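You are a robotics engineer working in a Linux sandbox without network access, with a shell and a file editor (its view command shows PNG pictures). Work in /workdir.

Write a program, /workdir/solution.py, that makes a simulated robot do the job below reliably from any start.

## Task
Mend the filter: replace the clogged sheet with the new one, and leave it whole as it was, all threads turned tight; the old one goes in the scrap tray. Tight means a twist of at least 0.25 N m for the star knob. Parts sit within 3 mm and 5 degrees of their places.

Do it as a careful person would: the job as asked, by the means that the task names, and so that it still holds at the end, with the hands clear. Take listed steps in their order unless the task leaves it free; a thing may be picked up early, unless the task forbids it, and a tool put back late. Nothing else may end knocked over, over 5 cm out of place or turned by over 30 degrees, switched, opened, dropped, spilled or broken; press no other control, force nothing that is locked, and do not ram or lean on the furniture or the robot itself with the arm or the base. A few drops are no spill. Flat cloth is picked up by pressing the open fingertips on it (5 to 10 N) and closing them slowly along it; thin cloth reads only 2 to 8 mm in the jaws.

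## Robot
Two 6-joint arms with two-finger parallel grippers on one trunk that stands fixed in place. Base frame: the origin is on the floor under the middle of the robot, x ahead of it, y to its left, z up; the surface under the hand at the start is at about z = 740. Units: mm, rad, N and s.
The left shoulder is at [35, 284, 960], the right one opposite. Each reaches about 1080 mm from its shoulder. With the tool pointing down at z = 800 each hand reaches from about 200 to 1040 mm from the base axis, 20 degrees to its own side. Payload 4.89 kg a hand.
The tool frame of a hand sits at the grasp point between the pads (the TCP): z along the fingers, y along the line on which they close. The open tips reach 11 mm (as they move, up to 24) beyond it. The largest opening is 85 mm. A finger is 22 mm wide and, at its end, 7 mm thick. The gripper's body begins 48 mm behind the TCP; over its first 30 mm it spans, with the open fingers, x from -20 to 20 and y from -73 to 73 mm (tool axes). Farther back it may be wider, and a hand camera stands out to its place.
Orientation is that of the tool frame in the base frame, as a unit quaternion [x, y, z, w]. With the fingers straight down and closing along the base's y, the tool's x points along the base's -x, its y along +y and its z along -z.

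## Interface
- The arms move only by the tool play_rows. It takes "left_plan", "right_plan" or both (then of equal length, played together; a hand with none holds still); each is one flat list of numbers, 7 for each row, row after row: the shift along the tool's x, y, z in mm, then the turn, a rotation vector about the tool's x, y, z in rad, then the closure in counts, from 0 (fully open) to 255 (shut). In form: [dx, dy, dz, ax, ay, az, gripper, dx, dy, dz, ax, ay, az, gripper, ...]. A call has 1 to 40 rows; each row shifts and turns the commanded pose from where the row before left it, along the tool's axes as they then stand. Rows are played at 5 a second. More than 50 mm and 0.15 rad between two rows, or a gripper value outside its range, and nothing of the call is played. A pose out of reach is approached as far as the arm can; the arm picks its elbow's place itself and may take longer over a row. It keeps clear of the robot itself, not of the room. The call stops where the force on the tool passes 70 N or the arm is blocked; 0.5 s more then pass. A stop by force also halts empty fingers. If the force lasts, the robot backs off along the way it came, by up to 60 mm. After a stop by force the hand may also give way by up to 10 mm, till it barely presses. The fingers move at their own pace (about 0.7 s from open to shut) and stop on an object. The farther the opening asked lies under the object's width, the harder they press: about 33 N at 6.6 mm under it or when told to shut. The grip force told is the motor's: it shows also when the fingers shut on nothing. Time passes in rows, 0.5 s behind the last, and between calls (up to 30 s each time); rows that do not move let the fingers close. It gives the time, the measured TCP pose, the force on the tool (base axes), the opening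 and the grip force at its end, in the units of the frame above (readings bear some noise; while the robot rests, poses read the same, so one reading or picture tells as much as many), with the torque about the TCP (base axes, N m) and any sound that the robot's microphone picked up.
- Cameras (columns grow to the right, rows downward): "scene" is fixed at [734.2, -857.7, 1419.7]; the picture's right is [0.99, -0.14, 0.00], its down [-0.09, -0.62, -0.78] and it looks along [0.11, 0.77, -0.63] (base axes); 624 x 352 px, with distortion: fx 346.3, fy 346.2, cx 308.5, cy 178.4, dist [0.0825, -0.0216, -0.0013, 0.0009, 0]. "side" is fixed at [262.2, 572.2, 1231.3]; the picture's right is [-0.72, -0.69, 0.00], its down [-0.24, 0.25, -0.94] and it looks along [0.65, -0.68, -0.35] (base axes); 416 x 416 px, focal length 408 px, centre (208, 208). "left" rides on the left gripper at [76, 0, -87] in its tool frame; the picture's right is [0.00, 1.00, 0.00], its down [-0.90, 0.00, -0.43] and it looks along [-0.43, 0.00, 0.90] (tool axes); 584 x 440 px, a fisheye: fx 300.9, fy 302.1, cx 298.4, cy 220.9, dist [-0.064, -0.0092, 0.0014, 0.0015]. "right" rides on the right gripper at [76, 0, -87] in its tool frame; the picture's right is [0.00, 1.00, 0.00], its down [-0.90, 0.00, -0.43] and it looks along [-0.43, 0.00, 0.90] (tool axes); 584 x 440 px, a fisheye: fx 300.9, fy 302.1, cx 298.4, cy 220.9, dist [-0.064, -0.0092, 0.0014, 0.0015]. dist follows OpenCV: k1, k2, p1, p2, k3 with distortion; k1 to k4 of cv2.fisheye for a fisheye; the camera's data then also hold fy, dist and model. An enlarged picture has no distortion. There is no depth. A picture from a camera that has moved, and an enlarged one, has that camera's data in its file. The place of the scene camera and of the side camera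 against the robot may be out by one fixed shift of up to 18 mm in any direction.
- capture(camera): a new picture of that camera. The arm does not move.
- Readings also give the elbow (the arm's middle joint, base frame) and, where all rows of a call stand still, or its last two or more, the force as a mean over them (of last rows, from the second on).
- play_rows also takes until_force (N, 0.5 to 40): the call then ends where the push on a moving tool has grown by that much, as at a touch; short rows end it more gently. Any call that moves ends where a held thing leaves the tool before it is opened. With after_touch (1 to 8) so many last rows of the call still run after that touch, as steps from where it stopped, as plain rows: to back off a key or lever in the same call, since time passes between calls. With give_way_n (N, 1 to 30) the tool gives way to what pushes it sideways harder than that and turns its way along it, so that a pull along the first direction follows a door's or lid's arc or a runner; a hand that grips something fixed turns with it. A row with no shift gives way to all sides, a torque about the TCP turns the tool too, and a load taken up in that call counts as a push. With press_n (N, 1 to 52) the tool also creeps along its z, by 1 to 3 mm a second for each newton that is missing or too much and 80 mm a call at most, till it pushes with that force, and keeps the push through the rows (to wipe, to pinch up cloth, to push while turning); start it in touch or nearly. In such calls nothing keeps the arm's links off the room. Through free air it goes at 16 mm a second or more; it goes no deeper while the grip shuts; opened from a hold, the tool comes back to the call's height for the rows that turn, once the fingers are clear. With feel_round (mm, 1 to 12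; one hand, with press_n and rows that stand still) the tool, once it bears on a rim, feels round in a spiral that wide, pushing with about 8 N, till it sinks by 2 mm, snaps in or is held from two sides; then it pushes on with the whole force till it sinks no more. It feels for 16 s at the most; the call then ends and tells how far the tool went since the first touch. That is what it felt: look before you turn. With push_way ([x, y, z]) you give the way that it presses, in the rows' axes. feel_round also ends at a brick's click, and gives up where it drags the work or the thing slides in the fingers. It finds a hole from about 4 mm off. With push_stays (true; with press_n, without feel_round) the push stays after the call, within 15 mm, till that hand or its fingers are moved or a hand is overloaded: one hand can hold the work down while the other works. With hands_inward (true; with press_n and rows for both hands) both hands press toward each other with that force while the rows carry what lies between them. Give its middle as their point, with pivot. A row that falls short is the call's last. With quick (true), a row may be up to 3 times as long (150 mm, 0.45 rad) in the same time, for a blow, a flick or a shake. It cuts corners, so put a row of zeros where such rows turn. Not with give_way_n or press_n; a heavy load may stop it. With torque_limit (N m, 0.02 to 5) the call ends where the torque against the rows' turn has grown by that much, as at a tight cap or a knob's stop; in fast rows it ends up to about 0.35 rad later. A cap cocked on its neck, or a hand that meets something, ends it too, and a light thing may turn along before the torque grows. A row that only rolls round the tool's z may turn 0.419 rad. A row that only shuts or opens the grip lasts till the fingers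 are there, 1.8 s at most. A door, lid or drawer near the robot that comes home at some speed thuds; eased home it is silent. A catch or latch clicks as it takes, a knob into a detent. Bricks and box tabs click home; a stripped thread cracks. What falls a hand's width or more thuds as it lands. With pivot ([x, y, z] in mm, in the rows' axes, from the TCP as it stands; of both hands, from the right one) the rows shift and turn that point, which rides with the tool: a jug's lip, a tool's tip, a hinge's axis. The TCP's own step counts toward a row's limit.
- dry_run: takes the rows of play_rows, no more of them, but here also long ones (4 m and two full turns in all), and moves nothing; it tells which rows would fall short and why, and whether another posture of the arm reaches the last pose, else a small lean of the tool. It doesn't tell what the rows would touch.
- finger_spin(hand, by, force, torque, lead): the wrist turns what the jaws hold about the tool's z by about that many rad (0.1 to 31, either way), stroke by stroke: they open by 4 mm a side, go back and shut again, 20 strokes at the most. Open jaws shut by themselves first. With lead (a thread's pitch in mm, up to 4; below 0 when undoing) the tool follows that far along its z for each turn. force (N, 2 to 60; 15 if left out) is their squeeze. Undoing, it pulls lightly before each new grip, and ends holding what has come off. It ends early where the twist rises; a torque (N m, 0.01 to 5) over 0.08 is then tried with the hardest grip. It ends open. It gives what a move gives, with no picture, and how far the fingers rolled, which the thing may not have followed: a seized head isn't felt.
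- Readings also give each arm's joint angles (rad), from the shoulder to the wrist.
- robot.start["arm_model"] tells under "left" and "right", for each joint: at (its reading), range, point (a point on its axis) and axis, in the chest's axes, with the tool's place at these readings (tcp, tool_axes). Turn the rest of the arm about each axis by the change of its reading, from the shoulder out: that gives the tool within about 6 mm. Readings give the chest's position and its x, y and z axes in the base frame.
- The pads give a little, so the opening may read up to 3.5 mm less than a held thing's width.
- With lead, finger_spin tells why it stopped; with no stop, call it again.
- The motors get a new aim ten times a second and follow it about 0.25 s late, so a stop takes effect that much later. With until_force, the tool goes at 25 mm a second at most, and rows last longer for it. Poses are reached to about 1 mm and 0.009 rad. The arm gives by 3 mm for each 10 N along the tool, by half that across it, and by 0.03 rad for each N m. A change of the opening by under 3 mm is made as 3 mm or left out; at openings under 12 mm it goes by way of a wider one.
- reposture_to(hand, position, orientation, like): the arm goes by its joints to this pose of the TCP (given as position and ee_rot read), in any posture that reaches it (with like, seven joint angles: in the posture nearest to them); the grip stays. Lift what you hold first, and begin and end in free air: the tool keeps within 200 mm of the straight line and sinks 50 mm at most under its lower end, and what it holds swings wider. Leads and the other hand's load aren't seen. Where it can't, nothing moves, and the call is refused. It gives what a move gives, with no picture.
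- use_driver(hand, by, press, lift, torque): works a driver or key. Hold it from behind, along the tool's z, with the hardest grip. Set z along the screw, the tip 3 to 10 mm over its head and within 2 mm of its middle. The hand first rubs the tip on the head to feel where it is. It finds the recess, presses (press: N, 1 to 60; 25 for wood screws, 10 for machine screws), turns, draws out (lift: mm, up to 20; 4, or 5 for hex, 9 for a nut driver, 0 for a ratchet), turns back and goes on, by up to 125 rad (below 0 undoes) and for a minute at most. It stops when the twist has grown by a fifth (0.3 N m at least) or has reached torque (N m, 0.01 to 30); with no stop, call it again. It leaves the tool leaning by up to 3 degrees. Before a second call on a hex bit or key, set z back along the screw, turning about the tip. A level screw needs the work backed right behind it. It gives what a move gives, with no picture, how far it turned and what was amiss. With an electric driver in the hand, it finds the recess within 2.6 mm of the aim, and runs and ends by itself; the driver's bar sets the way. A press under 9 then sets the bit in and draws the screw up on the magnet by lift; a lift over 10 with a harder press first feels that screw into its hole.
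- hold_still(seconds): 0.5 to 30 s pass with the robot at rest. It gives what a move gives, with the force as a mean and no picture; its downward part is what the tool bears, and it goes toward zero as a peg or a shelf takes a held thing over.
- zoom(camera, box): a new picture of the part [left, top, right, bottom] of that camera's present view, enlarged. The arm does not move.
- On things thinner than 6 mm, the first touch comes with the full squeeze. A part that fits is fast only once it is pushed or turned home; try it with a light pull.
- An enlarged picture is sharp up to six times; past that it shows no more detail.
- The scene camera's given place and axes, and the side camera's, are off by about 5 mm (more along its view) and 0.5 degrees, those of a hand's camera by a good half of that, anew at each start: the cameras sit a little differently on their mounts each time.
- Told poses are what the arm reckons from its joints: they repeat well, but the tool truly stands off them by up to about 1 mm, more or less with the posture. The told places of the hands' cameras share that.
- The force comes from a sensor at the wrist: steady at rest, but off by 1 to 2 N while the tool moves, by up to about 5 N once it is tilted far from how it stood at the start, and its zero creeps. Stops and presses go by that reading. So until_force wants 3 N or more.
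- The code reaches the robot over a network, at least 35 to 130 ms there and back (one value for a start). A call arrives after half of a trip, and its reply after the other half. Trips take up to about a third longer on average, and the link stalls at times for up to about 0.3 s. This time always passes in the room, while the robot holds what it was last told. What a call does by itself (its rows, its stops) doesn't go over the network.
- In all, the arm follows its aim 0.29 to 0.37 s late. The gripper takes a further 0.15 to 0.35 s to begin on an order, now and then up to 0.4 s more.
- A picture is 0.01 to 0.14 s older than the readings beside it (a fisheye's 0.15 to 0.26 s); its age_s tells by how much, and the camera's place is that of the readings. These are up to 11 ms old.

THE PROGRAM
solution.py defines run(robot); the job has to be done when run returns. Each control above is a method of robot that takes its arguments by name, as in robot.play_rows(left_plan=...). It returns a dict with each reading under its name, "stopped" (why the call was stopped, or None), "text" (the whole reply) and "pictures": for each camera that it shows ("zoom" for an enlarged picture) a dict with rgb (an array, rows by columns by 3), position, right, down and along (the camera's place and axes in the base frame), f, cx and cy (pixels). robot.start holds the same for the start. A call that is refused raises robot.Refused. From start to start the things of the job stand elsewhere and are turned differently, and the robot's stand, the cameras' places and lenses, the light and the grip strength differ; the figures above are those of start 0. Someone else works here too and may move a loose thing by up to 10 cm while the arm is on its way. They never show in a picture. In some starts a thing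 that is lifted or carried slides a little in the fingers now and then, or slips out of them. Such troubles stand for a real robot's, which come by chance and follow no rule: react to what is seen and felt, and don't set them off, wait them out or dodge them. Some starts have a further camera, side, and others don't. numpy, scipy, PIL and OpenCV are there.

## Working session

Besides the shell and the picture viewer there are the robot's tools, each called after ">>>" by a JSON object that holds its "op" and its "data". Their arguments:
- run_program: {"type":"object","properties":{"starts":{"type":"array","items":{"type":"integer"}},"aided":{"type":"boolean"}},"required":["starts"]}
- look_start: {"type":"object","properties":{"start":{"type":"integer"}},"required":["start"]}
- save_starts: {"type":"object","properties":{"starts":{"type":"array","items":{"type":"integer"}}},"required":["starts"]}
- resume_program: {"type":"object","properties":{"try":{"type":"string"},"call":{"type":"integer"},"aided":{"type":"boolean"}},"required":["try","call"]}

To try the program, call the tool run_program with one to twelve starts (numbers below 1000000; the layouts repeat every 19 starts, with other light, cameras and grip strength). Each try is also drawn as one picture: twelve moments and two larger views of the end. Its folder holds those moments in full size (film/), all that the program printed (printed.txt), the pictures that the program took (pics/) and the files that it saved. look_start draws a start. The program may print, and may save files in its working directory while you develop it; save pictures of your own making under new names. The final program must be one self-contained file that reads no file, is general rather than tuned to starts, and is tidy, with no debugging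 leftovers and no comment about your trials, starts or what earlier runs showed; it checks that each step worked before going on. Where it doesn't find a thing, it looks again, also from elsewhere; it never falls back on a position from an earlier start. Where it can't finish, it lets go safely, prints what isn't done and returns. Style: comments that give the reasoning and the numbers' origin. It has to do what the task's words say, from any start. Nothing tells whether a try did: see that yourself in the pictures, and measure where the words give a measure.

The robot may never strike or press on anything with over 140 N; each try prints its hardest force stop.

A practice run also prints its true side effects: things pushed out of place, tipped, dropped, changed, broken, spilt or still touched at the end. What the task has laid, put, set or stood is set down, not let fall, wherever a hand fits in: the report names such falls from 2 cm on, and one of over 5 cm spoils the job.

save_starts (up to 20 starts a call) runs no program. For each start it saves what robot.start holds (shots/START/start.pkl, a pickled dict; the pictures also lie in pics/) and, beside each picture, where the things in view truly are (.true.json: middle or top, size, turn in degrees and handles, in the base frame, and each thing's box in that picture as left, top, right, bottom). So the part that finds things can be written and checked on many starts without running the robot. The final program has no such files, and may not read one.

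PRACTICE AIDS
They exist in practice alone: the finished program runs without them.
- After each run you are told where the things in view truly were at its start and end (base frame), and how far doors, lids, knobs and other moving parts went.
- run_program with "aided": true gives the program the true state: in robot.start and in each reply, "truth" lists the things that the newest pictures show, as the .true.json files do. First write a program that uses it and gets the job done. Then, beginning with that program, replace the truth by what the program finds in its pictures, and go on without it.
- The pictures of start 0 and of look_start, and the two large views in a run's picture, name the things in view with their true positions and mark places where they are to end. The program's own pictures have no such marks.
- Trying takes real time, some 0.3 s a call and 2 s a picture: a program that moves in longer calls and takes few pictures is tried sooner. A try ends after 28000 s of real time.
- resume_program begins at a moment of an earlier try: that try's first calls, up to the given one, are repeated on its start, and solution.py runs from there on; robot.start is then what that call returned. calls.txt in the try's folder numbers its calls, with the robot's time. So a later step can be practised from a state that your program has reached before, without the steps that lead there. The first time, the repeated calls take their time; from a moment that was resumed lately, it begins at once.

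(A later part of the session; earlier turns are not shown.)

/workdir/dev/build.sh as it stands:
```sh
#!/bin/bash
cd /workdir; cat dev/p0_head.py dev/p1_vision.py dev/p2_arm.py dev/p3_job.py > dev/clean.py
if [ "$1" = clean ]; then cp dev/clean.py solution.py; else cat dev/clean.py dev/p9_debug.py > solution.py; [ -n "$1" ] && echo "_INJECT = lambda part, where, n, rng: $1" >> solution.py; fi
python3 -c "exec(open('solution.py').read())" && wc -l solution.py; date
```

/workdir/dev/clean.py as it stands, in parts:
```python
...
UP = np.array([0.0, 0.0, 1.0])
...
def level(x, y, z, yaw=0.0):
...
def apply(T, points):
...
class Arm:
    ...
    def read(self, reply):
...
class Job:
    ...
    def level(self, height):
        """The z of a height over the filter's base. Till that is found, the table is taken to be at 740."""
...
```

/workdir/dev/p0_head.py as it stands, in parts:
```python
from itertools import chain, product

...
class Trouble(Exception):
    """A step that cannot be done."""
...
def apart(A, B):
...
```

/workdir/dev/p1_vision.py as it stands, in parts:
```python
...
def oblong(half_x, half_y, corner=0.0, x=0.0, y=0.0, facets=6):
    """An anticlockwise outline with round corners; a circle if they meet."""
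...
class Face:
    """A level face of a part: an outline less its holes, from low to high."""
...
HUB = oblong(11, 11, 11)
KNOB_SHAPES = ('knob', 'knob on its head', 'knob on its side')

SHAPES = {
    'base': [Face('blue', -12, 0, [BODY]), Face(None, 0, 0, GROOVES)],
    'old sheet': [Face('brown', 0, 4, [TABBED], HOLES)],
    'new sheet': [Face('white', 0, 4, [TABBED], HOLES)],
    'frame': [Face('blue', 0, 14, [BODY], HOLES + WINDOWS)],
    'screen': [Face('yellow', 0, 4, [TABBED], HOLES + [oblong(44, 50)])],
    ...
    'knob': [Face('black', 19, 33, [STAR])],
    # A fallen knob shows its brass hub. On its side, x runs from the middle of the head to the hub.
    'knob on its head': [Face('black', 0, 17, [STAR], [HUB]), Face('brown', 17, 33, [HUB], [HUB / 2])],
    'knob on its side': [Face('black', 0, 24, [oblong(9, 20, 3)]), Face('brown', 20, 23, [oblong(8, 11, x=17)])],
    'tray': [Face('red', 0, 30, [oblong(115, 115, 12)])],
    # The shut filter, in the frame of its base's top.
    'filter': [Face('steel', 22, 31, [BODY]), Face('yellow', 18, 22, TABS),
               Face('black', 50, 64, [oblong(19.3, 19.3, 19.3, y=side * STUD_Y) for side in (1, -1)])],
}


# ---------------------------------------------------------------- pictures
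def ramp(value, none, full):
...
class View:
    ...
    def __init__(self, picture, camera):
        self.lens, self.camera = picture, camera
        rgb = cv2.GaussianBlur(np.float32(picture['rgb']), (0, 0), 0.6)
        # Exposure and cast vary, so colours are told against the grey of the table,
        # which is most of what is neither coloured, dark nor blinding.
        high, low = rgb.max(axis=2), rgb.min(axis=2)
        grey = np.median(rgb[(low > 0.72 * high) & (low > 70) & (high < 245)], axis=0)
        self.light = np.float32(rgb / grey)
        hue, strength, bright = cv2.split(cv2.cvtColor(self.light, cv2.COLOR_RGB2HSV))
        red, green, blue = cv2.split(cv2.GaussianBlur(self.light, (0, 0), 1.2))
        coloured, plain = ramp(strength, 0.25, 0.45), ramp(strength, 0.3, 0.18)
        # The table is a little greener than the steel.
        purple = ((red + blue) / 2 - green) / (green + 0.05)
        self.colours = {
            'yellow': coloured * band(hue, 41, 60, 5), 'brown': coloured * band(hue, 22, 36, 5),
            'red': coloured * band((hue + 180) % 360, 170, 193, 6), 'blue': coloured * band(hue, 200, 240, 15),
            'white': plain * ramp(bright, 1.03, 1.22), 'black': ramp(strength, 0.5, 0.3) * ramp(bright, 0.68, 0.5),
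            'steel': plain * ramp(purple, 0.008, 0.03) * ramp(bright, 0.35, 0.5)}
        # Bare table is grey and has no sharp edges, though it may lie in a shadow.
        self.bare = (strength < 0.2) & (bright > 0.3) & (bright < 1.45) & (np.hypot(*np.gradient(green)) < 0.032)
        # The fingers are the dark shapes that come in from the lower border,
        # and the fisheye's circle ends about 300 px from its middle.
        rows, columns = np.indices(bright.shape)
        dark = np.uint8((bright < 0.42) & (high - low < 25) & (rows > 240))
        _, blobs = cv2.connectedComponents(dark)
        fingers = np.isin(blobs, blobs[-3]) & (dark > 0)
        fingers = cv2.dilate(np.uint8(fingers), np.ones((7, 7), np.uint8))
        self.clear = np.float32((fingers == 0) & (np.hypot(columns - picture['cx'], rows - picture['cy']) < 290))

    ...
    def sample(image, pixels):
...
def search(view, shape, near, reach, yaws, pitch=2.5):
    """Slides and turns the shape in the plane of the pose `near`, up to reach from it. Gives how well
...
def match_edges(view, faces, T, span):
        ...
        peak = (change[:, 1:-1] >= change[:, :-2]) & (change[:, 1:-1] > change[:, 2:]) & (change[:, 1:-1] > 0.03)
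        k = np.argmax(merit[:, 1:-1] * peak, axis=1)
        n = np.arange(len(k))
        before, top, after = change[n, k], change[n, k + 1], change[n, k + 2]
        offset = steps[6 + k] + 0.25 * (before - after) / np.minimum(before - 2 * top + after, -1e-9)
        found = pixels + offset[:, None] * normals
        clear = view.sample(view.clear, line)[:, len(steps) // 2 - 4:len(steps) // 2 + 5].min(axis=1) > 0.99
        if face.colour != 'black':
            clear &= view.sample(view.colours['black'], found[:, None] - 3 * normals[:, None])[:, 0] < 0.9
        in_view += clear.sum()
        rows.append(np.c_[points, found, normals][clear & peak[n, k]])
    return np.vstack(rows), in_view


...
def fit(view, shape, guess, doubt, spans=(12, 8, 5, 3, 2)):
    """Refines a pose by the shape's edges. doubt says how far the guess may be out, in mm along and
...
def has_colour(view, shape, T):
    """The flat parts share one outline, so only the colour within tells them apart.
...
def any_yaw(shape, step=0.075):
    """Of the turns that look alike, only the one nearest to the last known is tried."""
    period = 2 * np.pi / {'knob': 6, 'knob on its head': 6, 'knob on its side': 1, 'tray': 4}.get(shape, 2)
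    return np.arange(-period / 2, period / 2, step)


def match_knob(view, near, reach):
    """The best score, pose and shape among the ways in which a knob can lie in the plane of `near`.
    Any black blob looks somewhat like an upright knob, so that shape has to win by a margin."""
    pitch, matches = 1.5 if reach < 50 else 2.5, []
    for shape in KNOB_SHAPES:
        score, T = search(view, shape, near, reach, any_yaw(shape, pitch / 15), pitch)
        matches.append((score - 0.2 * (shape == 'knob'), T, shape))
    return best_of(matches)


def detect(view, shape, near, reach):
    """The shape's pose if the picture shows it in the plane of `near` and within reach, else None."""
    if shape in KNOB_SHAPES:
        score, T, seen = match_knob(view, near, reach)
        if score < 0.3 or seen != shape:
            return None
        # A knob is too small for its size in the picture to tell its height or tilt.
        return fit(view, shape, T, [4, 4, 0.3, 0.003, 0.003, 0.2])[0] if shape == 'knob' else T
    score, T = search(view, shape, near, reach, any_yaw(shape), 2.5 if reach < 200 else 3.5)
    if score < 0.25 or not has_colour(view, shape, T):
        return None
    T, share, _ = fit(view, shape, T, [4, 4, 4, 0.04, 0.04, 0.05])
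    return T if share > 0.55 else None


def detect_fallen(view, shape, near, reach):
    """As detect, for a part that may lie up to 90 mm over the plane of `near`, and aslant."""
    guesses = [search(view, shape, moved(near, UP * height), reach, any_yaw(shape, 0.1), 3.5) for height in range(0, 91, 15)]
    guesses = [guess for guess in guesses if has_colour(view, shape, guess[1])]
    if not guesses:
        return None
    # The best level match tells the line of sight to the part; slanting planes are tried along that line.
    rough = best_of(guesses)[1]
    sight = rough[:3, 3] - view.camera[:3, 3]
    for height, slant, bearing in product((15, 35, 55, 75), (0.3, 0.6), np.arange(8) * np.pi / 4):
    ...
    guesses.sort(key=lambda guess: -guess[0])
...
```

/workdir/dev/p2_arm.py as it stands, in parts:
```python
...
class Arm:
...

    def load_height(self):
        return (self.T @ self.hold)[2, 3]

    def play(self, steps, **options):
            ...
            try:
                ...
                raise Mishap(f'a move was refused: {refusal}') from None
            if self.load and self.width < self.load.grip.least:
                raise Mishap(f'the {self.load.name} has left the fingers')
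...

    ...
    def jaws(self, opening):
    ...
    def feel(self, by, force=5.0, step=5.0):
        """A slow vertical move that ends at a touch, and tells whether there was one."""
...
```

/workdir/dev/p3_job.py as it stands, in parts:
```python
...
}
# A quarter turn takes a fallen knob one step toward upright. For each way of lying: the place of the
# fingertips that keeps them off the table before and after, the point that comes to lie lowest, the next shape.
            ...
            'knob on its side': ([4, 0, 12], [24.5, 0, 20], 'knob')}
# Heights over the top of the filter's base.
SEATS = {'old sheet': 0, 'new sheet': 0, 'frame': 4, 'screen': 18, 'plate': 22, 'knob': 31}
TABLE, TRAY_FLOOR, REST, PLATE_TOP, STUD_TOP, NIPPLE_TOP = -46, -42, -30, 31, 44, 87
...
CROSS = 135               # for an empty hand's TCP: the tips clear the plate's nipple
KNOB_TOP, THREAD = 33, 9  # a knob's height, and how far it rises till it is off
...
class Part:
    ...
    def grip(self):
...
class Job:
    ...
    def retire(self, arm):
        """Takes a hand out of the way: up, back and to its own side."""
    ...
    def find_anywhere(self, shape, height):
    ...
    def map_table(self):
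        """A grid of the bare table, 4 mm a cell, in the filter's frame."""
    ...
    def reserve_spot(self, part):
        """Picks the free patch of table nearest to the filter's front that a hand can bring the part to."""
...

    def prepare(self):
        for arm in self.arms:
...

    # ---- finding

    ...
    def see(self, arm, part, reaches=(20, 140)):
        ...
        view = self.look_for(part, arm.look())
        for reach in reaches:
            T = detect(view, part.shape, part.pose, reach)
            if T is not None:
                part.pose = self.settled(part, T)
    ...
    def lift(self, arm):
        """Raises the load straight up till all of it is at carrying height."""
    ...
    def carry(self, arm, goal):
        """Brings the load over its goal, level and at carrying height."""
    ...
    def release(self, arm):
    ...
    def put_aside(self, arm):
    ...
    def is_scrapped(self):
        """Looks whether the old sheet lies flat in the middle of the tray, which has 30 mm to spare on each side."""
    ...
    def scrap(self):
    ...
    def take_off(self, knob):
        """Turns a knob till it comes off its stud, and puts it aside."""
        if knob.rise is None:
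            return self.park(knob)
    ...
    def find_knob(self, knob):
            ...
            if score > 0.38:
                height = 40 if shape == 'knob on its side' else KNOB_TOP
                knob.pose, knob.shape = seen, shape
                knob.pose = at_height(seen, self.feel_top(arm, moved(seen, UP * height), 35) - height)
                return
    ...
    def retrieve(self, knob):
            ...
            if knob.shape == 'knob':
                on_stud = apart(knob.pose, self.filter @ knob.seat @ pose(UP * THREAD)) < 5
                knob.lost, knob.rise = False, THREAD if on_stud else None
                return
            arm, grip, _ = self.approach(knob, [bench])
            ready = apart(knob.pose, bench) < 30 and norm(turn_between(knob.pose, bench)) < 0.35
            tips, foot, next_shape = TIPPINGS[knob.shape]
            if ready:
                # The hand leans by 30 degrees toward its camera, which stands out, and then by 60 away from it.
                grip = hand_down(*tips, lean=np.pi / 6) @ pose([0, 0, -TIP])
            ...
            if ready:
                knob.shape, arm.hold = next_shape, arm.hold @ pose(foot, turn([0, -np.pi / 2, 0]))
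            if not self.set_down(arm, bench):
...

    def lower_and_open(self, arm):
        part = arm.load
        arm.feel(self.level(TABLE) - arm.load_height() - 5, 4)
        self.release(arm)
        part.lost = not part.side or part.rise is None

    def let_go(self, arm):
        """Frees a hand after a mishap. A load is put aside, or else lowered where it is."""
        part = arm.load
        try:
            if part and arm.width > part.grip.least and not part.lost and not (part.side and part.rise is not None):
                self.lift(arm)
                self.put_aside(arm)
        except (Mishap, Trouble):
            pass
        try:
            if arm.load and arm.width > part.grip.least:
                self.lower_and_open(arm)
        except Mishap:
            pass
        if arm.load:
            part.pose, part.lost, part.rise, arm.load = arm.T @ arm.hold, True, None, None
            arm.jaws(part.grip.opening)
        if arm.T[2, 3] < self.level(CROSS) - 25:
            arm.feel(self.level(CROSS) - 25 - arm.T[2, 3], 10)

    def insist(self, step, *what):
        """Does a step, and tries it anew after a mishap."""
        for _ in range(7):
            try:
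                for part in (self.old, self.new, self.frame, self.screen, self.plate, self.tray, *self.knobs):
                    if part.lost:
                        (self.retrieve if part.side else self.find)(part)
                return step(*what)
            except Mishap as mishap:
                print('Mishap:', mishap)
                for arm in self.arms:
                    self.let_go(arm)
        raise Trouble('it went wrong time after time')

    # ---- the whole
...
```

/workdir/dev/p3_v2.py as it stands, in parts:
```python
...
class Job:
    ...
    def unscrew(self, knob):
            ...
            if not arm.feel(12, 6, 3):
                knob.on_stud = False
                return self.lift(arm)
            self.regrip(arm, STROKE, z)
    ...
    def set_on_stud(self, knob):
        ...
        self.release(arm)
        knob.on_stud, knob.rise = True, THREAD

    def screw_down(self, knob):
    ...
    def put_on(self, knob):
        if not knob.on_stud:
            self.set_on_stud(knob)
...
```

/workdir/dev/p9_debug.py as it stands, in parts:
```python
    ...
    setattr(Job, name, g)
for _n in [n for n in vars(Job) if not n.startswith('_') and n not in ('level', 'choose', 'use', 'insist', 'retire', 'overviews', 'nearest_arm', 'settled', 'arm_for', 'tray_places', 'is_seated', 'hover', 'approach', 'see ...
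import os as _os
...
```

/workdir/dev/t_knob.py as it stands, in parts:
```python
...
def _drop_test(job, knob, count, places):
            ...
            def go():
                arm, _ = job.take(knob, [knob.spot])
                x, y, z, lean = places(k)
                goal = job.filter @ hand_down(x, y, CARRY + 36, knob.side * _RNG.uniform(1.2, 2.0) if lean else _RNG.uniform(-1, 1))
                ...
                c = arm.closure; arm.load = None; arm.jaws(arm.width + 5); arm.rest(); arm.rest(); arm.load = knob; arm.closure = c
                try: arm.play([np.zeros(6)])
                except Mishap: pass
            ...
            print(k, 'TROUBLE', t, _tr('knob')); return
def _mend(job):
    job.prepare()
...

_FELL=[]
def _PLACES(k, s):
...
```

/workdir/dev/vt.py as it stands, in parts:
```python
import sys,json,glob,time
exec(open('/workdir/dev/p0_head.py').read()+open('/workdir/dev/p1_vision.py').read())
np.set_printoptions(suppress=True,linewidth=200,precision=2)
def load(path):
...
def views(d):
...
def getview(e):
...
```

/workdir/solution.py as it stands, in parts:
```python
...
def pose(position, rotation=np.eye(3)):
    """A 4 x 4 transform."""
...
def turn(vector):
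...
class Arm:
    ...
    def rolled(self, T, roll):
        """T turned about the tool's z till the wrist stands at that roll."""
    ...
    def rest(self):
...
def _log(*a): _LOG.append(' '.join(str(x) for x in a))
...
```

```bash
cd /workdir/dev; python3 - <<'EOF'
def sub(f, a, b, n=1):
    s=open(f).read(); assert s.count(a)==n, (a, s.count(a)); open(f,'w').write(s.replace(a,b))
f='p1_vision.py'
sub(f,"""        # The table is a little greener than the steel.
""","""        self.dark = ramp(strength, 0.5, 0.3) * ramp(bright, 0.68, 0.5)
        # The table, in light or shadow, is a little greener than the steel and the knobs.
""")
sub(f,"'black': ramp(strength, 0.5, 0.3) * ramp(bright, 0.68, 0.5),","'black': self.dark * ramp(purple, 0, 0.018),")
sub(f,"view.sample(view.colours['black'], found","view.sample(view.dark, found")
sub(f,"""        dark = np.uint8((bright < 0.42) & (high - low < 25) & (rows > 240))
        _, blobs = cv2.connectedComponents(dark)
        fingers = np.isin(blobs, blobs[-3]) & (dark > 0)
""","""        _, blobs = cv2.connectedComponents(np.uint8((bright < 0.42) & (high - low < 25) & (rows > 240)))
        fingers = np.isin(blobs, blobs[-3]) & (blobs > 0)
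""")
sub(f,"""[oblong(8, 11, x=17)])],
""","""[oblong(8, 11, x=17)])],
    'knob aslant': [Face('black', 0, 25, [oblong(17, 20, 13)]), Face('brown', 12, 17, [oblong(5, 11, 3, x=22)])],
""")
sub(f,"KNOB_SHAPES = ('knob', 'knob on its head', 'knob on its side')","KNOB_SHAPES = ('knob', 'knob on its head', 'knob on its side', 'knob aslant')")
sub(f,"'knob on its side': 1, 'tray'","'knob on its side': 1, 'knob aslant': 1, 'tray'")
EOF
cat > /tmp/k.py <<'EOF'
exec(open('/workdir/dev/vt.py').read())
ims=[]
for run in ['020_start5','020_start12','020_start9','020_start2','019_start16']:
  V=views(run); seen={}
  for n,e in V.items():
   for t in e[4].get('star knob',[]):
    c=np.array(t['centre'],float); d=norm(c[:2]-e[2][:2,3]); key=(tuple(np.round(c/20)),t['tilt']//10)
    if c[2]>790 or c[2]<700 or d>70 or e[3][2,3]-c[2]<50 or seen.get(key,0)>=(1 if t['tilt']<5 else 2): continue
    seen[key]=seen.get(key,0)+1
    v=getview(e); near=level(c[0],c[1],c[2]-(16 if t['tilt'] in (0,180) else 17 if t['tilt']<70 else 20),0.3)
    r=[(s,)+search(v,s,near,20,any_yaw(s,0.1),1.5) for s in KNOB_SHAPES]
    b=max(r,key=lambda x:x[1]-0.2*(x[0]=='knob')); cc=apply(b[2],np.array([8,0,20]) if b[0] in KNOB_SHAPES[2:] else UP*16)
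    print(run[4:],n,'tilt',t['tilt'],'h%.0f'%(v.camera[2,3]-740),[round(float(x[1]),2) for x in r],b[0][5:],np.round((cc-c)[:2]))
EOF
python3 /tmp/k.py
```

```text
start5 136 tilt 0 h197 [0.82, 0.25, 0.26, 0.37]  [ 0. -1.]
start5 162 tilt 90 h334 [0.36, 0.19, 0.39, 0.26] on its side [1. 1.]
start5 165 tilt 90 h250 [0.39, 0.19, 0.43, 0.4] on its side [-0. -1.]
start12 137 tilt 0 h193 [0.81, 0.26, 0.25, 0.38]  [-1. -0.]
start12 164 tilt 60 h253 [0.47, 0.15, 0.39, 0.48] aslant [ 0. -1.]
start12 219 tilt 60 h253 [0.47, 0.15, 0.42, 0.47] aslant [ 0. -2.]
start9 133 tilt 0 h197 [0.82, 0.26, 0.26, 0.39]  [1. 0.]
start9 157 tilt 166 h340 [0.53, 0.51, 0.3, 0.28] on its head [-2.  2.]
start9 161 tilt 166 h255 [0.54, 0.64, 0.37, 0.29] on its head [-2.  2.]
start9 169 tilt 180 h205 [0.54, 0.65, 0.4, 0.33] on its head [0. 0.]
start9 193 tilt 180 h205 [0.56, 0.64, 0.4, 0.33] on its head [0. 0.]
start9 217 tilt 90 h193 [0.49, 0.24, 0.55, 0.34] on its side [ 1. -1.]
start9 238 tilt 0 h197 [0.78, 0.25, 0.26, 0.36]  [ 0. -1.]
start9 261 tilt 0 h198 [0.83, 0.27, 0.26, 0.39]  [-2.  1.]
start9 282 tilt 180 h341 [0.4, 0.56, 0.35, 0.23] on its head [-1. -0.]
start9 285 tilt 180 h256 [0.4, 0.59, 0.39, 0.24] on its head [0. 0.]
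start9 320 tilt 180 h205 [0.55, 0.64, 0.39, 0.33] on its head [0. 0.]
start9 344 tilt 90 h192 [0.49, 0.25, 0.55, 0.34] on its side [-0. -1.]
start9 427 tilt 180 h204 [0.57, 0.64, 0.39, 0.32] on its head [0. 0.]
start9 448 tilt 180 h205 [0.55, 0.63, 0.38, 0.33] on its head [0. 0.]
start9 545 tilt 60 h255 [0.6, 0.21, 0.42, 0.58] aslant [-1. -1.]
start9 553 tilt 60 h206 [0.59, 0.21, 0.42, 0.58] aslant [ 0. -1.]
start9 587 tilt 60 h206 [0.72, 0.24, 0.32, 0.51]  [4. 6.]
start9 646 tilt 60 h192 [0.52, 0.16, 0.43, 0.46] aslant [ 1. -1.]
start9 668 tilt 90 h197 [0.53, 0.3, 0.48, 0.36] on its side [-1.  3.]
start9 675 tilt 90 h339 [0.41, 0.26, 0.53, 0.29] on its side [-0.  1.]
start2 136 tilt 0 h189 [0.8, 0.26, 0.25, 0.37]  [ 2. -1.]
start2 220 tilt 0 h190 [0.81, 0.26, 0.25, 0.37]  [-0.  1.]
start2 252 tilt 90 h249 [0.41, 0.19, 0.6, 0.38] on its side [ 0. -1.]
start2 263 tilt 90 h181 [0.4, 0.17, 0.49, 0.35] on its side [ 1. -1.]
start2 287 tilt 90 h185 [0.48, 0.24, 0.55, 0.33] on its side [-0.  2.]
start2 302 tilt 90 h341 [0.37, 0.21, 0.52, 0.3] on its side [0. 0.]
start2 340 tilt 0 h189 [0.78, 0.26, 0.24, 0.37]  [-0.  1.]
start16 133 tilt 0 h196 [0.8, 0.25, 0.26, 0.38]  [-1. -2.]
start16 213 tilt 90 h263 [0.41, 0.22, 0.49, 0.32] on its side [-0. -0.]
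start16 220 tilt 90 h249 [0.46, 0.23, 0.58, 0.31] on its side [-1. -0.]
start16 256 tilt 90 h343 [0.38, 0.23, 0.56, 0.28] on its side [ 0. -1.]
start16 259 tilt 90 h254 [0.37, 0.2, 0.57, 0.31] on its side [-0.  1.]
start16 297 tilt 0 h344 [0.79, 0.25, 0.26, 0.38]  [-1. -0.]
```

```bash
cd /workdir/dev; python3 - <<'EOF'
def sub(f, a, b, n=1):
    s=open(f).read(); assert s.count(a)==n, (a, s.count(a)); open(f,'w').write(s.replace(a,b))
def between(f, a, b, new):
    s=open(f).read(); i=s.index(a); j=s.index(b,i) if b else len(s); open(f,'w').write(s[:i]+new+s[j:])
f='p1_vision.py'
sub(f,"KNOB_SHAPES = ('knob', 'knob on its head', 'knob on its side', 'knob aslant')\n","")
sub(f,"""    # A fallen knob shows its brass hub. On its side, x runs from the middle of the head to the hub.
""","""    # A fallen knob shows its brass hub. On its side it rests on its head's rim, or aslant on head and hub;
    # x then runs from the middle of the head to the hub.
""")
sub(f,"""for side in (1, -1)])],
}
""","""for side in (1, -1)])],
}
KNOB_SHAPES = [shape for shape in SHAPES if shape.startswith('knob')]
""")
sub(f,"matches.append((score - 0.2 * (shape == 'knob'), T, shape))","matches.append((score - 0.25 * (shape == 'knob'), T, shape.replace('aslant', 'on its side')))")
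f='p3_job.py'
between(f,"# A quarter turn takes","# Heights over the top","""# A fallen knob is tipped from its head onto its side, and from there onto its foot. For each step: the place of the
# fingertips that keeps them off the table, the next shape, and its pose in this one's frame. The second turn
# lies between those for a knob that is level (90 degrees) and aslant (60); it rights itself from up to 27.
TIPPINGS = {'knob on its head': ([6, 0, 24], 'knob on its side', pose([20, 0, 8.5], turn([0, -np.radians(90), 0]))),
            'knob on its side': ([4, 0, 12], 'knob', pose([23.7, 0, 14.7], turn([0, -np.radians(75), 0])))}
""")
sub(f,"tips, foot, next_shape = TIPPINGS","tips, next_shape, next_pose = TIPPINGS")
sub(f,"arm.hold @ pose(foot, turn([0, -np.pi / 2, 0]))","arm.hold @ next_pose")
sub(f,"# The hand leans by 30 degrees toward its camera, which stands out, and then by 60 away from it.","# The camera stands out, so the hand leans only 30 degrees that way, and the rest the other way.")
sub(f,"height = 40 if shape","height = 41.5 if shape")
sub(f,"                knob.pose, knob.shape = seen, shape\n","                knob.pose, knob.shape = seen, shape\n")
s=open('t_knob.py').read()
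i=s.index("                x, y, z, lean"); j=s.index("                try: arm.play")
s=s[:i]+'''                stud = arm.rolled(arm.filter @ knob.seat @ inv(arm.hold), 0) @ arm.hold
                job.carry(arm, stud)
                way = (knob.spot - stud)[:3, 3] * [1, 1, 0]; way = arm.T[:3, :3].T @ way / norm(way)
                d = _RNG.uniform(5, 100); rows = [d % 35] + [35] * int(d // 35); n = len(rows) - 1; rows += [35, 35]
                _log('** injected drop', k, d)
                arm.read(arm.robot.play_rows(**{arm.name + '_plan': [float(v) for i, r in enumerate(rows) for v in (*(way * r), 0, 0, 0, 100 if i >= n else 255)]}))
                arm.rest(); arm.rest()
'''+s[j:]
open('t_knob.py','w').write(s)
EOF
cat > /tmp/k.py <<'EOF'
exec(open('/workdir/dev/vt.py').read())
R=[]
for run in sorted(glob.glob('/workdir/runs/01[67]*')):
  V=views(run.split('/')[-1])
  for n,e in V.items():
    for t in e[4].get('star knob',[]):
      c=np.array(t['centre'],float); d=norm(c[:2]-e[2][:2,3])
      if d>48 or t['tilt']>5 or not 70<e[3][2,3]-c[2]<110 or c[2]<800: continue
      v=getview(e); near=level(c[0],c[1],c[2]-16,0.3)
      R.append([search(v,s,near,10,any_yaw(s,0.2),1.5)[0] for s in KNOB_SHAPES])
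R=np.array(R); print(len(R),R.min(0),R.max(0),np.sort(R[:,0])[:6],(R[:,0]-R[:,1:].max(1)).min())
EOF
python3 /tmp/k.py; ./build.sh; cat t_knob.py >> ../solution.py
```

```text
129 [0.61 0.2  0.21 0.29] [0.83 0.28 0.28 0.41] [0.61 0.63 0.65 0.66 0.67 0.67] 0.29973328
1336 solution.py
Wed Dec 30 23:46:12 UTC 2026
```

```bash
cd /workdir/dev; python3 - <<'EOF'
def sub(f, a, b, n=1):
    s=open(f).read(); assert s.count(a)==n, (a, s.count(a)); open(f,'w').write(s.replace(a,b))
def between(f, a, b, new):
    s=open(f).read(); i=s.index(a); j=s.index(b,i) if b else len(s); open(f,'w').write(s[:i]+new+s[j:])
f='p1_vision.py'
s=open(f).read(); i=s.index('def match_knob'); j=s.index('def detect(view'); mk=s[i:j]; s=s[:i]+s[j:]
s=s.rstrip()+'\n\n\n'+mk+'''def detect_loose_knob(view, shape, near, reach):
    """As detect, for a knob that is off its stud and so might lie otherwise than thought."""
    score, T, seen = match_knob(view, near, reach)
    if score < 0.3 or seen != shape:
        return None
    return refined_knob(view, T)[0] if shape == 'knob' else T
'''
s=s.replace("refined_knob(view, T)[0]","fit(view, shape, T, KNOB_DOUBT)[0]")
open(f,'w').write(s)
between(f,"def detect(view","def detect_fallen",'''def detect(view, shape, near, reach):
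    """The shape's pose if the picture shows it in the plane of `near` and within reach, else None."""
    score, T = search(view, shape, near, reach, any_yaw(shape), 2.5 if reach < 200 else 3.5)
    if score < 0.25 or not has_colour(view, shape, T):
        return None
    T, share, _ = fit(view, shape, T, KNOB_DOUBT if shape == 'knob' else [4, 4, 4, 0.04, 0.04, 0.05])
    return T if share > 0.55 else None


''')
sub(f,"""if shape.startswith('knob')]
""","""if shape.startswith('knob')]
KNOB_DOUBT = [4, 4, 0.3, 0.003, 0.003, 0.2]    # a knob is too small for a picture to tell its height or tilt
""")
f='p3_job.py'
sub(f,"""        for reach in reaches:
            T = detect(view, part.shape, part.pose, reach)
""","""        for reach in reaches:
            T = (detect_loose_knob if part.rise is None else detect)(view, part.shape, part.pose, reach)
""")
EOF
grep -n "rise = \|rise, " p3_job.py | cut -c1-150
```

```text
56:        self.rise = 0.0         # of a knob: how far it stands over its seat; None while off the stud
336:            rise = self.level(CARRY) - part.lowest(arm.T @ arm.hold)
339:            if arm.feel(rise, 18):
493:            knob.rise, knob.lost = None, True
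495:        knob.rise = self.feel_top(arm, moved(seat, UP * KNOB_TOP), 22) - KNOB_TOP - seat[2, 3]
496:        knob.pose = level(*seat[:2, 3], seat[2, 3] + knob.rise, yaw_of(knob.pose))
526:            z, knob.rise = z - lead, min(knob.rise - lead, THREAD)
530:                knob.rise = None
550:        knob.rise = THREAD
561:            lead = np.clip(knob.rise, 0, by / (2 * np.pi) * PITCH)
639:                knob.lost, knob.rise = False, THREAD if on_stud else None
678:            part.pose, part.lost, part.rise, arm.load = arm.T @ arm.hold, True, None, None
```

```bash
cd /workdir/dev; python3 - <<'EOF'
def sub(f, a, b, n=1):
    s=open(f).read(); assert s.count(a)==n, (a, s.count(a)); open(f,'w').write(s.replace(a,b))
def between(f, a, b, new):
    s=open(f).read(); i=s.index(a); j=s.index(b,i) if b else len(s); open(f,'w').write(s[:i]+new+s[j:])
sub('p0_head.py',"from itertools","from contextlib import suppress\nfrom itertools")
f='p3_job.py'
sub(f,"""        self.rise = 0.0         # of a knob: how far it stands over its seat; None while off the stud
""","""        self.on_stud = bool(side)
        self.rise = 0.0         # of a knob on its stud: how far it stands over its seat
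""")
sub(f,"detect_loose_knob if part.rise is None else detect","detect_loose_knob if part.side and not part.on_stud else detect")
sub(f,"knob.rise, knob.lost = None, True","knob.on_stud, knob.lost = False, True")
sub(f,"if knob.rise is None:","if not knob.on_stud:",2)
sub(f,"                knob.rise = None\n","                knob.on_stud = False\n")
sub(f,"        knob.rise = THREAD\n        self.release","        knob.on_stud, knob.rise = True, THREAD\n        self.release")
sub(f,"""                on_stud = apart(knob.pose, self.filter @ knob.seat @ pose(UP * THREAD)) < 5
                knob.lost, knob.rise = False, THREAD if on_stud else None
""","""                knob.on_stud = apart(knob.pose, self.filter @ knob.seat @ pose(UP * THREAD / 2)) < 7
                knob.lost, knob.rise = False, THREAD
""")
between(f,"    def prepare(self):","    # ---- finding",'''    def find_filter(self):
        for arm in self.arms:
            self.retire(arm)
        self.filter = self.find_anywhere('filter', 0)

    def lay_out(self):
        """Finds the loose things, and gives each part of the filter a spot to wait on."""
        for part in (self.old, self.frame, self.screen, self.plate, *self.knobs):
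            part.pose = self.filter @ part.seat
        self.tray.pose = self.find_anywhere('tray', TABLE)
        self.new.pose = self.new.spot = self.find_anywhere('new sheet', REST)
        self.map_table()
        for part in (self.screen, self.plate, self.frame, *self.knobs):
            self.reserve_spot(part)

''')
between(f,"    def lower_and_open",None,'''    def lower_and_open(self, arm):
        part = arm.load
        arm.feel(self.level(TABLE) - arm.load_height() - 5, 4)
        self.release(arm)
        part.lost = not part.on_stud

    def let_go(self, arm):
        """Frees and raises a hand after a mishap. A load is put aside, or else lowered where it is."""
        part = arm.load
        with suppress(Mishap, Trouble):
            if arm.holds() and not part.lost and not part.on_stud:
                self.lift(arm)
                self.put_aside(arm)
        with suppress(Mishap):
            if arm.holds():
                self.lower_and_open(arm)
        with suppress(Mishap):
            if arm.load:
                part.pose, part.lost, part.on_stud, arm.load = arm.T @ arm.hold, True, False, None
                arm.jaws(part.grip.opening)
            if arm.T[2, 3] < self.level(CROSS) - 25:
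                arm.feel(self.level(CROSS) - 25 - arm.T[2, 3], 10)

    def insist(self, step, *what):
        """Does a step, and tries it anew after a mishap, once all that was lost is found."""
        for _ in range(8):
            try:
                for part in (self.old, self.new, self.frame, self.screen, self.plate, self.tray, *self.knobs):
                    if part.lost:
                        (self.retrieve if part.side else self.find)(part)
                return step(*what)
            except Mishap as mishap:
                print('Mishap:', mishap)
                for arm in self.arms:
                    self.let_go(arm)
        raise Trouble('it went wrong time after time')

    # ---- the whole

    def check_scrap(self):
        if not self.is_scrapped():
            self.scrap()

    def plan(self):
        """The steps in their order, each as its words, a method and what that is given."""
        off, on = (self.plate, self.screen, self.frame), (self.new, self.frame, self.screen, self.plate)
        return [('find the filter', self.find_filter),
                *((f'calibrate the {arm.name} hand', self.calibrate, arm) for arm in self.arms),
                ('find the tray and the new sheet', self.lay_out),
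                *((f'take off the {knob.name}', self.take_off, knob) for knob in self.knobs),
                *((f'take off the {part.name}', self.park, part) for part in off),
                ('lay the old sheet in the tray', self.scrap),
                *((f'put on the {part.name}', self.stack, part) for part in on),
                *((f'screw on the {knob.name}', self.put_on, knob) for knob in self.knobs),
                *((f'check the {knob.name}', self.make_sure, knob) for knob in self.knobs),
                ('check the tray', self.check_scrap)]

    def withdraw(self):
        for arm in self.arms:
            self.let_go(arm)
            with suppress(Mishap):
                self.retire(arm)


def run(robot):
    job = Job(robot)
    steps = job.plan()
    try:
        while steps:
            job.insist(*steps[0][1:])
            del steps[0]
        print('Done: the new sheet is in, both knobs are tight, and the old sheet lies in the tray.')
    except Trouble as trouble:
        print(f'Stopped, as {trouble}. Not done:', '; '.join(step[0] for step in steps))
    job.withdraw()
''')
f='p2_arm.py'
sub(f,"""    def load_height(self):""","""    def holds(self):
        return self.load is not None and self.width > self.load.grip.least

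    def load_height(self):""")
sub(f,"if self.load and self.width < self.load.grip.least:","if self.load and not self.holds():")
s=open('t_knob.py').read()
i=s.index('def _mend'); j=s.index('_FELL=[]')
s=s[:i]+'''_plan = Job.plan
def _p(job):
    knob = job.knobs[int(_RNG.integers(2))]
    return _plan(job)[:4] + [('off', job.take_off, knob), ('test', lambda: _drop_test(job, knob, _N, None))]
Job.plan = _p
'''+s[j:]
s=s.replace("_N=4","_N=5")
open('t_knob.py','w').write(s)
EOF
sed -i "s/'look_for', 'other', 'searches')/'look_for', 'other', 'searches', 'plan')/" p9_debug.py
./build.sh; cat t_knob.py >> ../solution.py; python3 -c "exec(open('../solution.py').read())"
```

```text
1350 solution.py
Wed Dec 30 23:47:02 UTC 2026
```

>>> {"op": "run_program", "data": {"starts": [1,4,6,10,14,15], "aided": true}}

```text
start 1: the program ran to its end; ended at 759 s after 376 calls; force stops 0; side effects: none; picture: runs/021_start1/film.png
truly, at the start (base frame, mm): new sheet middle [881.0, 352.0, 758.0], turned -65.0 degrees; hop screen middle [810.0, 0.0, 806.0], turned -90.0 degrees; filter frame middle [810.0, 0.0, 797.0], turned -90.0 degrees; pressure plate middle [810.0, 0.0, 840.0], turned -90.0 degrees; star knob middle [810.0, 68.0, 833.0], turned -90.0 degrees; star knob middle [810.0, -68.0, 833.0], turned -90.0 degrees; clogged sheet middle [810.0, 0.0, 788.0], turned -90.0 degrees; scrap tray top [830.0, -320.0, 744.0], turned -90.0 degrees; scrap tray middle [830.0, -320.0, 755.0], turned -90.0 degrees; sheet rest middle [791.0, 309.0, 748.0], turned -65.0 degrees
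truly, at the end (base frame, mm): new sheet middle [881.0, 352.0, 758.0], turned -65.0 degrees; hop screen middle [810.0, 0.0, 806.0], turned -90.0 degrees; filter frame middle [810.0, 0.0, 797.0], turned -90.0 degrees; pressure plate middle [810.0, 0.0, 840.0], turned -90.0 degrees; star knob middle [810.0, 68.0, 833.0], turned -90.0 degrees; star knob middle [723.0, -180.0, 757.0], turned -151.0 degrees; clogged sheet middle [810.0, 0.0, 788.0], turned -90.0 degrees; scrap tray top [830.0, -320.0, 744.0], turned -90.0 degrees
Mishap: the right knob has left the fingers
Mishap: the fingers met something over the right knob
Mishap: the fingers met something over the right knob
Mishap: the fingers met something over the right knob
Mishap: the fingers met something over the right knob
Mishap: the fingers met something over the right knob
Mishap: the fingers met something over the right knob
Mishap: the fingers met something over the right knob
Mishap: the fingers met something over the right knob
0 TROUBLE it went wrong time after time [([810.0, 68.0, 833.0], 0.0, 0), ([723.0, -180.0, 757.0], -61.0, 60)]
Done: the new sheet is in, both knobs are tight, and the old sheet lies in the tray.

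start 4: the program ran to its end; ended at 1034 s after 519 calls; force stops 0; side effects: none; picture: runs/021_start4/film.png
truly, at the start (base frame, mm): new sheet middle [884.0, 193.0, 758.0], turned -95.0 degrees; hop screen middle [810.0, 0.0, 806.0], turned -90.0 degrees; filter frame middle [810.0, 0.0, 797.0], turned -90.0 degrees; pressure plate middle [810.0, 0.0, 840.0], turned -90.0 degrees; star knob middle [810.0, 68.0, 833.0], turned -90.0 degrees; star knob middle [810.0, -68.0, 833.0], turned -90.0 degrees; clogged sheet middle [810.0, 0.0, 788.0], turned -90.0 degrees; scrap tray top [830.0, -320.0, 744.0], turned -90.0 degrees; sheet rest middle [784.0, 201.0, 748.0], turned -95.0 degrees
truly, at the end (base frame, mm): new sheet middle [894.0, 202.0, 758.0], turned -87.0 degrees; hop screen middle [810.0, 0.0, 806.0], turned -90.0 degrees; filter frame middle [810.0, 0.0, 797.0], turned -90.0 degrees; pressure plate middle [810.0, 0.0, 840.0], turned -90.0 degrees; star knob middle [823.0, 130.0, 760.0], turned 83.0 degrees; star knob middle [810.0, -68.0, 833.0], turned -90.0 degrees; clogged sheet middle [810.0, 0.0, 788.0], turned -90.0 degrees; scrap tray top [830.0, -320.0, 744.0], turned -90.0 degrees
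0 fell ([661.0, 144.0, 756.0], 174.0, 180) parked ([751.0, 313.0, 756.0], 122.0, 0)
1 fell ([762.0, 179.0, 756.0], 83.0, 0) parked ([749.0, 312.0, 756.0], 119.0, 0)
Mishap: the fingers met something over the left knob
Mishap: the fingers met something over the left knob
Mishap: the fingers met something over the left knob
Mishap: the fingers met something over the left knob
Mishap: the fingers met something over the left knob
Mishap: the fingers met something over the left knob
Mishap: the fingers met something over the left knob
Mishap: the fingers met something over the left knob
2 TROUBLE it went wrong time after time [([823.0, 130.0, 760.0], 173.0, 90), ([810.0, -68.0, 833.0], 0.0, 0)]
Done: the new sheet is in, both knobs are tight, and the old sheet lies in the tray.

start 6: the program ran to its end; ended at 1369 s after 728 calls; force stops 0; side effects: scrap tray was pushed out of place; scrap tray was dropped, not set down; picture: runs/021_start6/film.png
truly, at the start (base frame, mm): new sheet middle [863.0, 316.0, 758.0], turned -107.0 degrees; hop screen middle [810.0, 100.0, 806.0], turned -90.0 degrees; filter frame middle [810.0, 100.0, 797.0], turned -90.0 degrees; pressure plate middle [810.0, 100.0, 840.0], turned -90.0 degrees; star knob middle [810.0, 168.0, 833.0], turned -90.0 degrees; star knob middle [810.0, 32.0, 833.0], turned -90.0 degrees; clogged sheet middle [810.0, 100.0, 788.0], turned -90.0 degrees; scrap tray top [830.0, -220.0, 744.0], turned -90.0 degrees; sheet rest middle [767.0, 345.0, 748.0], turned -107.0 degrees
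truly, at the end (base frame, mm): new sheet middle [863.0, 316.0, 758.0], turned -107.0 degrees; hop screen middle [810.0, 100.0, 806.0], turned -90.0 degrees; filter frame middle [810.0, 100.0, 797.0], turned -90.0 degrees; pressure plate middle [810.0, 100.0, 840.0], turned -90.0 degrees; star knob middle [810.0, 168.0, 833.0], turned -90.0 degrees; star knob middle [635.0, -242.0, 756.0], turned -86.0 degrees; clogged sheet middle [810.0, 100.0, 788.0], turned -90.0 degrees; scrap tray top [435.0, 600.0, 4.0], turned -8.0 degrees; sheet rest middle [767.0, 345.0, 748.0], turned -107.0 degrees
Mishap: the fingers met something over the right knob
0 fell ([800.0, -85.0, 759.0], -19.0, 177) parked ([636.0, -242.0, 756.0], 5.0, 0)
1 fell ([810.0, -53.0, 760.0], 262.0, 90) parked ([635.0, -242.0, 756.0], 185.0, 0)
2 fell ([818.0, -80.0, 760.0], -1.0, 90) parked ([635.0, -242.0, 756.0], 4.0, 0)
3 fell ([641.0, -12.0, 758.0], -33.0, 61) parked ([635.0, -243.0, 756.0], 244.0, 0)
4 fell ([617.0, -213.0, 757.0], 189.0, 60) parked ([635.0, -242.0, 756.0], 4.0, 0)
Done: the new sheet is in, both knobs are tight, and the old sheet lies in the tray.

start 10: the program ran to its end; ended at 1281 s after 667 calls; force stops 0; side effects: none; picture: runs/021_start10/film.png
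truly, at the start (base frame, mm): new sheet middle [893.0, 153.0, 758.0], turned -80.0 degrees; hop screen middle [860.0, -50.0, 806.0], turned -90.0 degrees; filter frame middle [860.0, -50.0, 797.0], turned -90.0 degrees; pressure plate middle [860.0, -50.0, 840.0], turned -90.0 degrees; star knob middle [860.0, 18.0, 833.0], turned -90.0 degrees; star knob middle [860.0, -118.0, 833.0], turned -90.0 degrees; clogged sheet middle [860.0, -50.0, 788.0], turned -90.0 degrees; scrap tray top [880.0, -370.0, 744.0], turned -90.0 degrees; scrap tray middle [880.0, -370.0, 755.0], turned -90.0 degrees
truly, at the end (base frame, mm): new sheet middle [900.0, 170.0, 758.0], turned -75.0 degrees; hop screen middle [860.0, -50.0, 806.0], turned -90.0 degrees; filter frame middle [860.0, -50.0, 797.0], turned -90.0 degrees; pressure plate middle [860.0, -50.0, 840.0], turned -90.0 degrees; star knob middle [850.0, 81.0, 758.0], turned -97.0 degrees; star knob middle [860.0, -118.0, 833.0], turned -90.0 degrees; clogged sheet middle [860.0, -50.0, 788.0], turned -90.0 degrees; scrap tray top [880.0, -370.0, 744.0], turned -90.0 degrees
Mishap: the hand met something on its way
Mishap: the fingers met something over the left knob
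Mishap: the hand met something on its way
0 fell ([763.0, 45.0, 757.0], -48.0, 60) parked ([667.0, 217.0, 756.0], 173.0, 0)
Mishap: the fingers met something over the left knob
1 fell ([820.0, 82.0, 760.0], 89.0, 90) parked ([667.0, 218.0, 756.0], -6.0, 0)
Mishap: the fingers met something over the left knob
Mishap: the fingers met something over the left knob
Mishap: the fingers met something over the left knob
Mishap: the fingers met something over the left knob
Mishap: the fingers met something over the left knob
Mishap: the fingers met something over the left knob
Mishap: the fingers met something over the left knob
Mishap: the fingers met something over the left knob
2 TROUBLE it went wrong time after time [([850.0, 81.0, 758.0], -7.0, 61), ([860.0, -118.0, 833.0], 0.0, 0)]
Done: the new sheet is in, both knobs are tight, and the old sheet lies in the tray.

start 14: the program ran to its end; ended at 1438 s after 759 calls; force stops 0; side effects: none; picture: runs/021_start14/film.png
truly, at the start (base frame, mm): new sheet middle [894.0, 277.0, 758.0], turned -105.0 degrees; hop screen middle [810.0, 0.0, 806.0], turned -90.0 degrees; filter frame middle [810.0, 0.0, 797.0], turned -90.0 degrees; pressure plate middle [810.0, 0.0, 840.0], turned -90.0 degrees; star knob middle [810.0, 68.0, 833.0], turned -90.0 degrees; star knob middle [810.0, -68.0, 833.0], turned -90.0 degrees; clogged sheet middle [810.0, 0.0, 788.0], turned -90.0 degrees; scrap tray top [830.0, -320.0, 744.0], turned -90.0 degrees; sheet rest middle [798.0, 302.0, 748.0], turned -105.0 degrees
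truly, at the end (base frame, mm): new sheet middle [906.0, 282.0, 758.0], turned -114.0 degrees; hop screen middle [810.0, 0.0, 806.0], turned -90.0 degrees; filter frame middle [810.0, 0.0, 797.0], turned -90.0 degrees; pressure plate middle [810.0, 0.0, 840.0], turned -90.0 degrees; star knob middle [750.0, 192.0, 756.0], turned -97.0 degrees; star knob middle [810.0, -68.0, 833.0], turned -90.0 degrees; clogged sheet middle [810.0, 0.0, 788.0], turned -90.0 degrees; scrap tray top [830.0, -320.0, 744.0], turned -90.0 degrees
0 fell ([765.0, 239.0, 757.0], 164.0, 60) parked ([750.0, 191.0, 756.0], 232.0, 0)
1 fell ([776.0, 335.0, 760.0], -4.0, 169) parked ([751.0, 192.0, 756.0], 52.0, 0)
2 fell ([771.0, 275.0, 772.0], 83.0, 180) parked ([750.0, 192.0, 756.0], -8.0, 0)
3 fell ([770.0, 178.0, 756.0], 62.0, 180) parked ([750.0, 191.0, 756.0], 112.0, 0)
4 fell ([786.0, 237.0, 756.0], 148.0, 180) parked ([750.0, 192.0, 756.0], -7.0, 0)
Done: the new sheet is in, both knobs are tight, and the old sheet lies in the tray.

start 15: the program ran to its end; ended at 1137 s after 592 calls; force stops 0; side effects: filter knob on the floor; picture: runs/021_start15/film.png
truly, at the start (base frame, mm): new sheet middle [876.0, 276.0, 758.0], turned -105.0 degrees; hop screen middle [810.0, 0.0, 806.0], turned -90.0 degrees; filter frame middle [810.0, 0.0, 797.0], turned -90.0 degrees; pressure plate middle [810.0, 0.0, 840.0], turned -90.0 degrees; star knob middle [810.0, 68.0, 833.0], turned -90.0 degrees; star knob middle [810.0, -68.0, 833.0], turned -90.0 degrees; clogged sheet middle [810.0, 0.0, 788.0], turned -90.0 degrees; scrap tray top [830.0, -320.0, 744.0], turned -90.0 degrees; sheet rest middle [779.0, 302.0, 748.0], turned -105.0 degrees; scrap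 tray middle [830.0, -320.0, 755.0], turned -90.0 degrees
truly, at the end (base frame, mm): new sheet middle [876.0, 276.0, 758.0], turned -105.0 degrees; hop screen middle [810.0, 0.0, 806.0], turned -90.0 degrees; filter frame middle [810.0, 0.0, 797.0], turned -90.0 degrees; pressure plate middle [810.0, 0.0, 840.0], turned -90.0 degrees; star knob middle [192.0, 1085.0, 20.0], turned 76.0 degrees; star knob middle [810.0, -68.0, 833.0], turned -90.0 degrees; clogged sheet middle [810.0, 0.0, 788.0], turned -90.0 degrees; scrap tray top [830.0, -320.0, 744.0], turned -90.0 degrees
0 fell ([695.0, 228.0, 759.0], 213.0, 176) parked ([635.0, 172.0, 756.0], -71.0, 0)
1 fell ([752.0, 328.0, 760.0], 160.0, 168) parked ([634.0, 171.0, 756.0], -71.0, 0)
2 fell ([602.0, 165.0, 760.0], -37.0, 90) parked ([634.0, 172.0, 756.0], -11.0, 0)
3 TROUBLE the left knob was not found [([192.0, 1085.0, 20.0], 166.0, 90), ([810.0, -68.0, 833.0], 0.0, 0)]
Done: the new sheet is in, both knobs are tight, and the old sheet lies in the tray.
```

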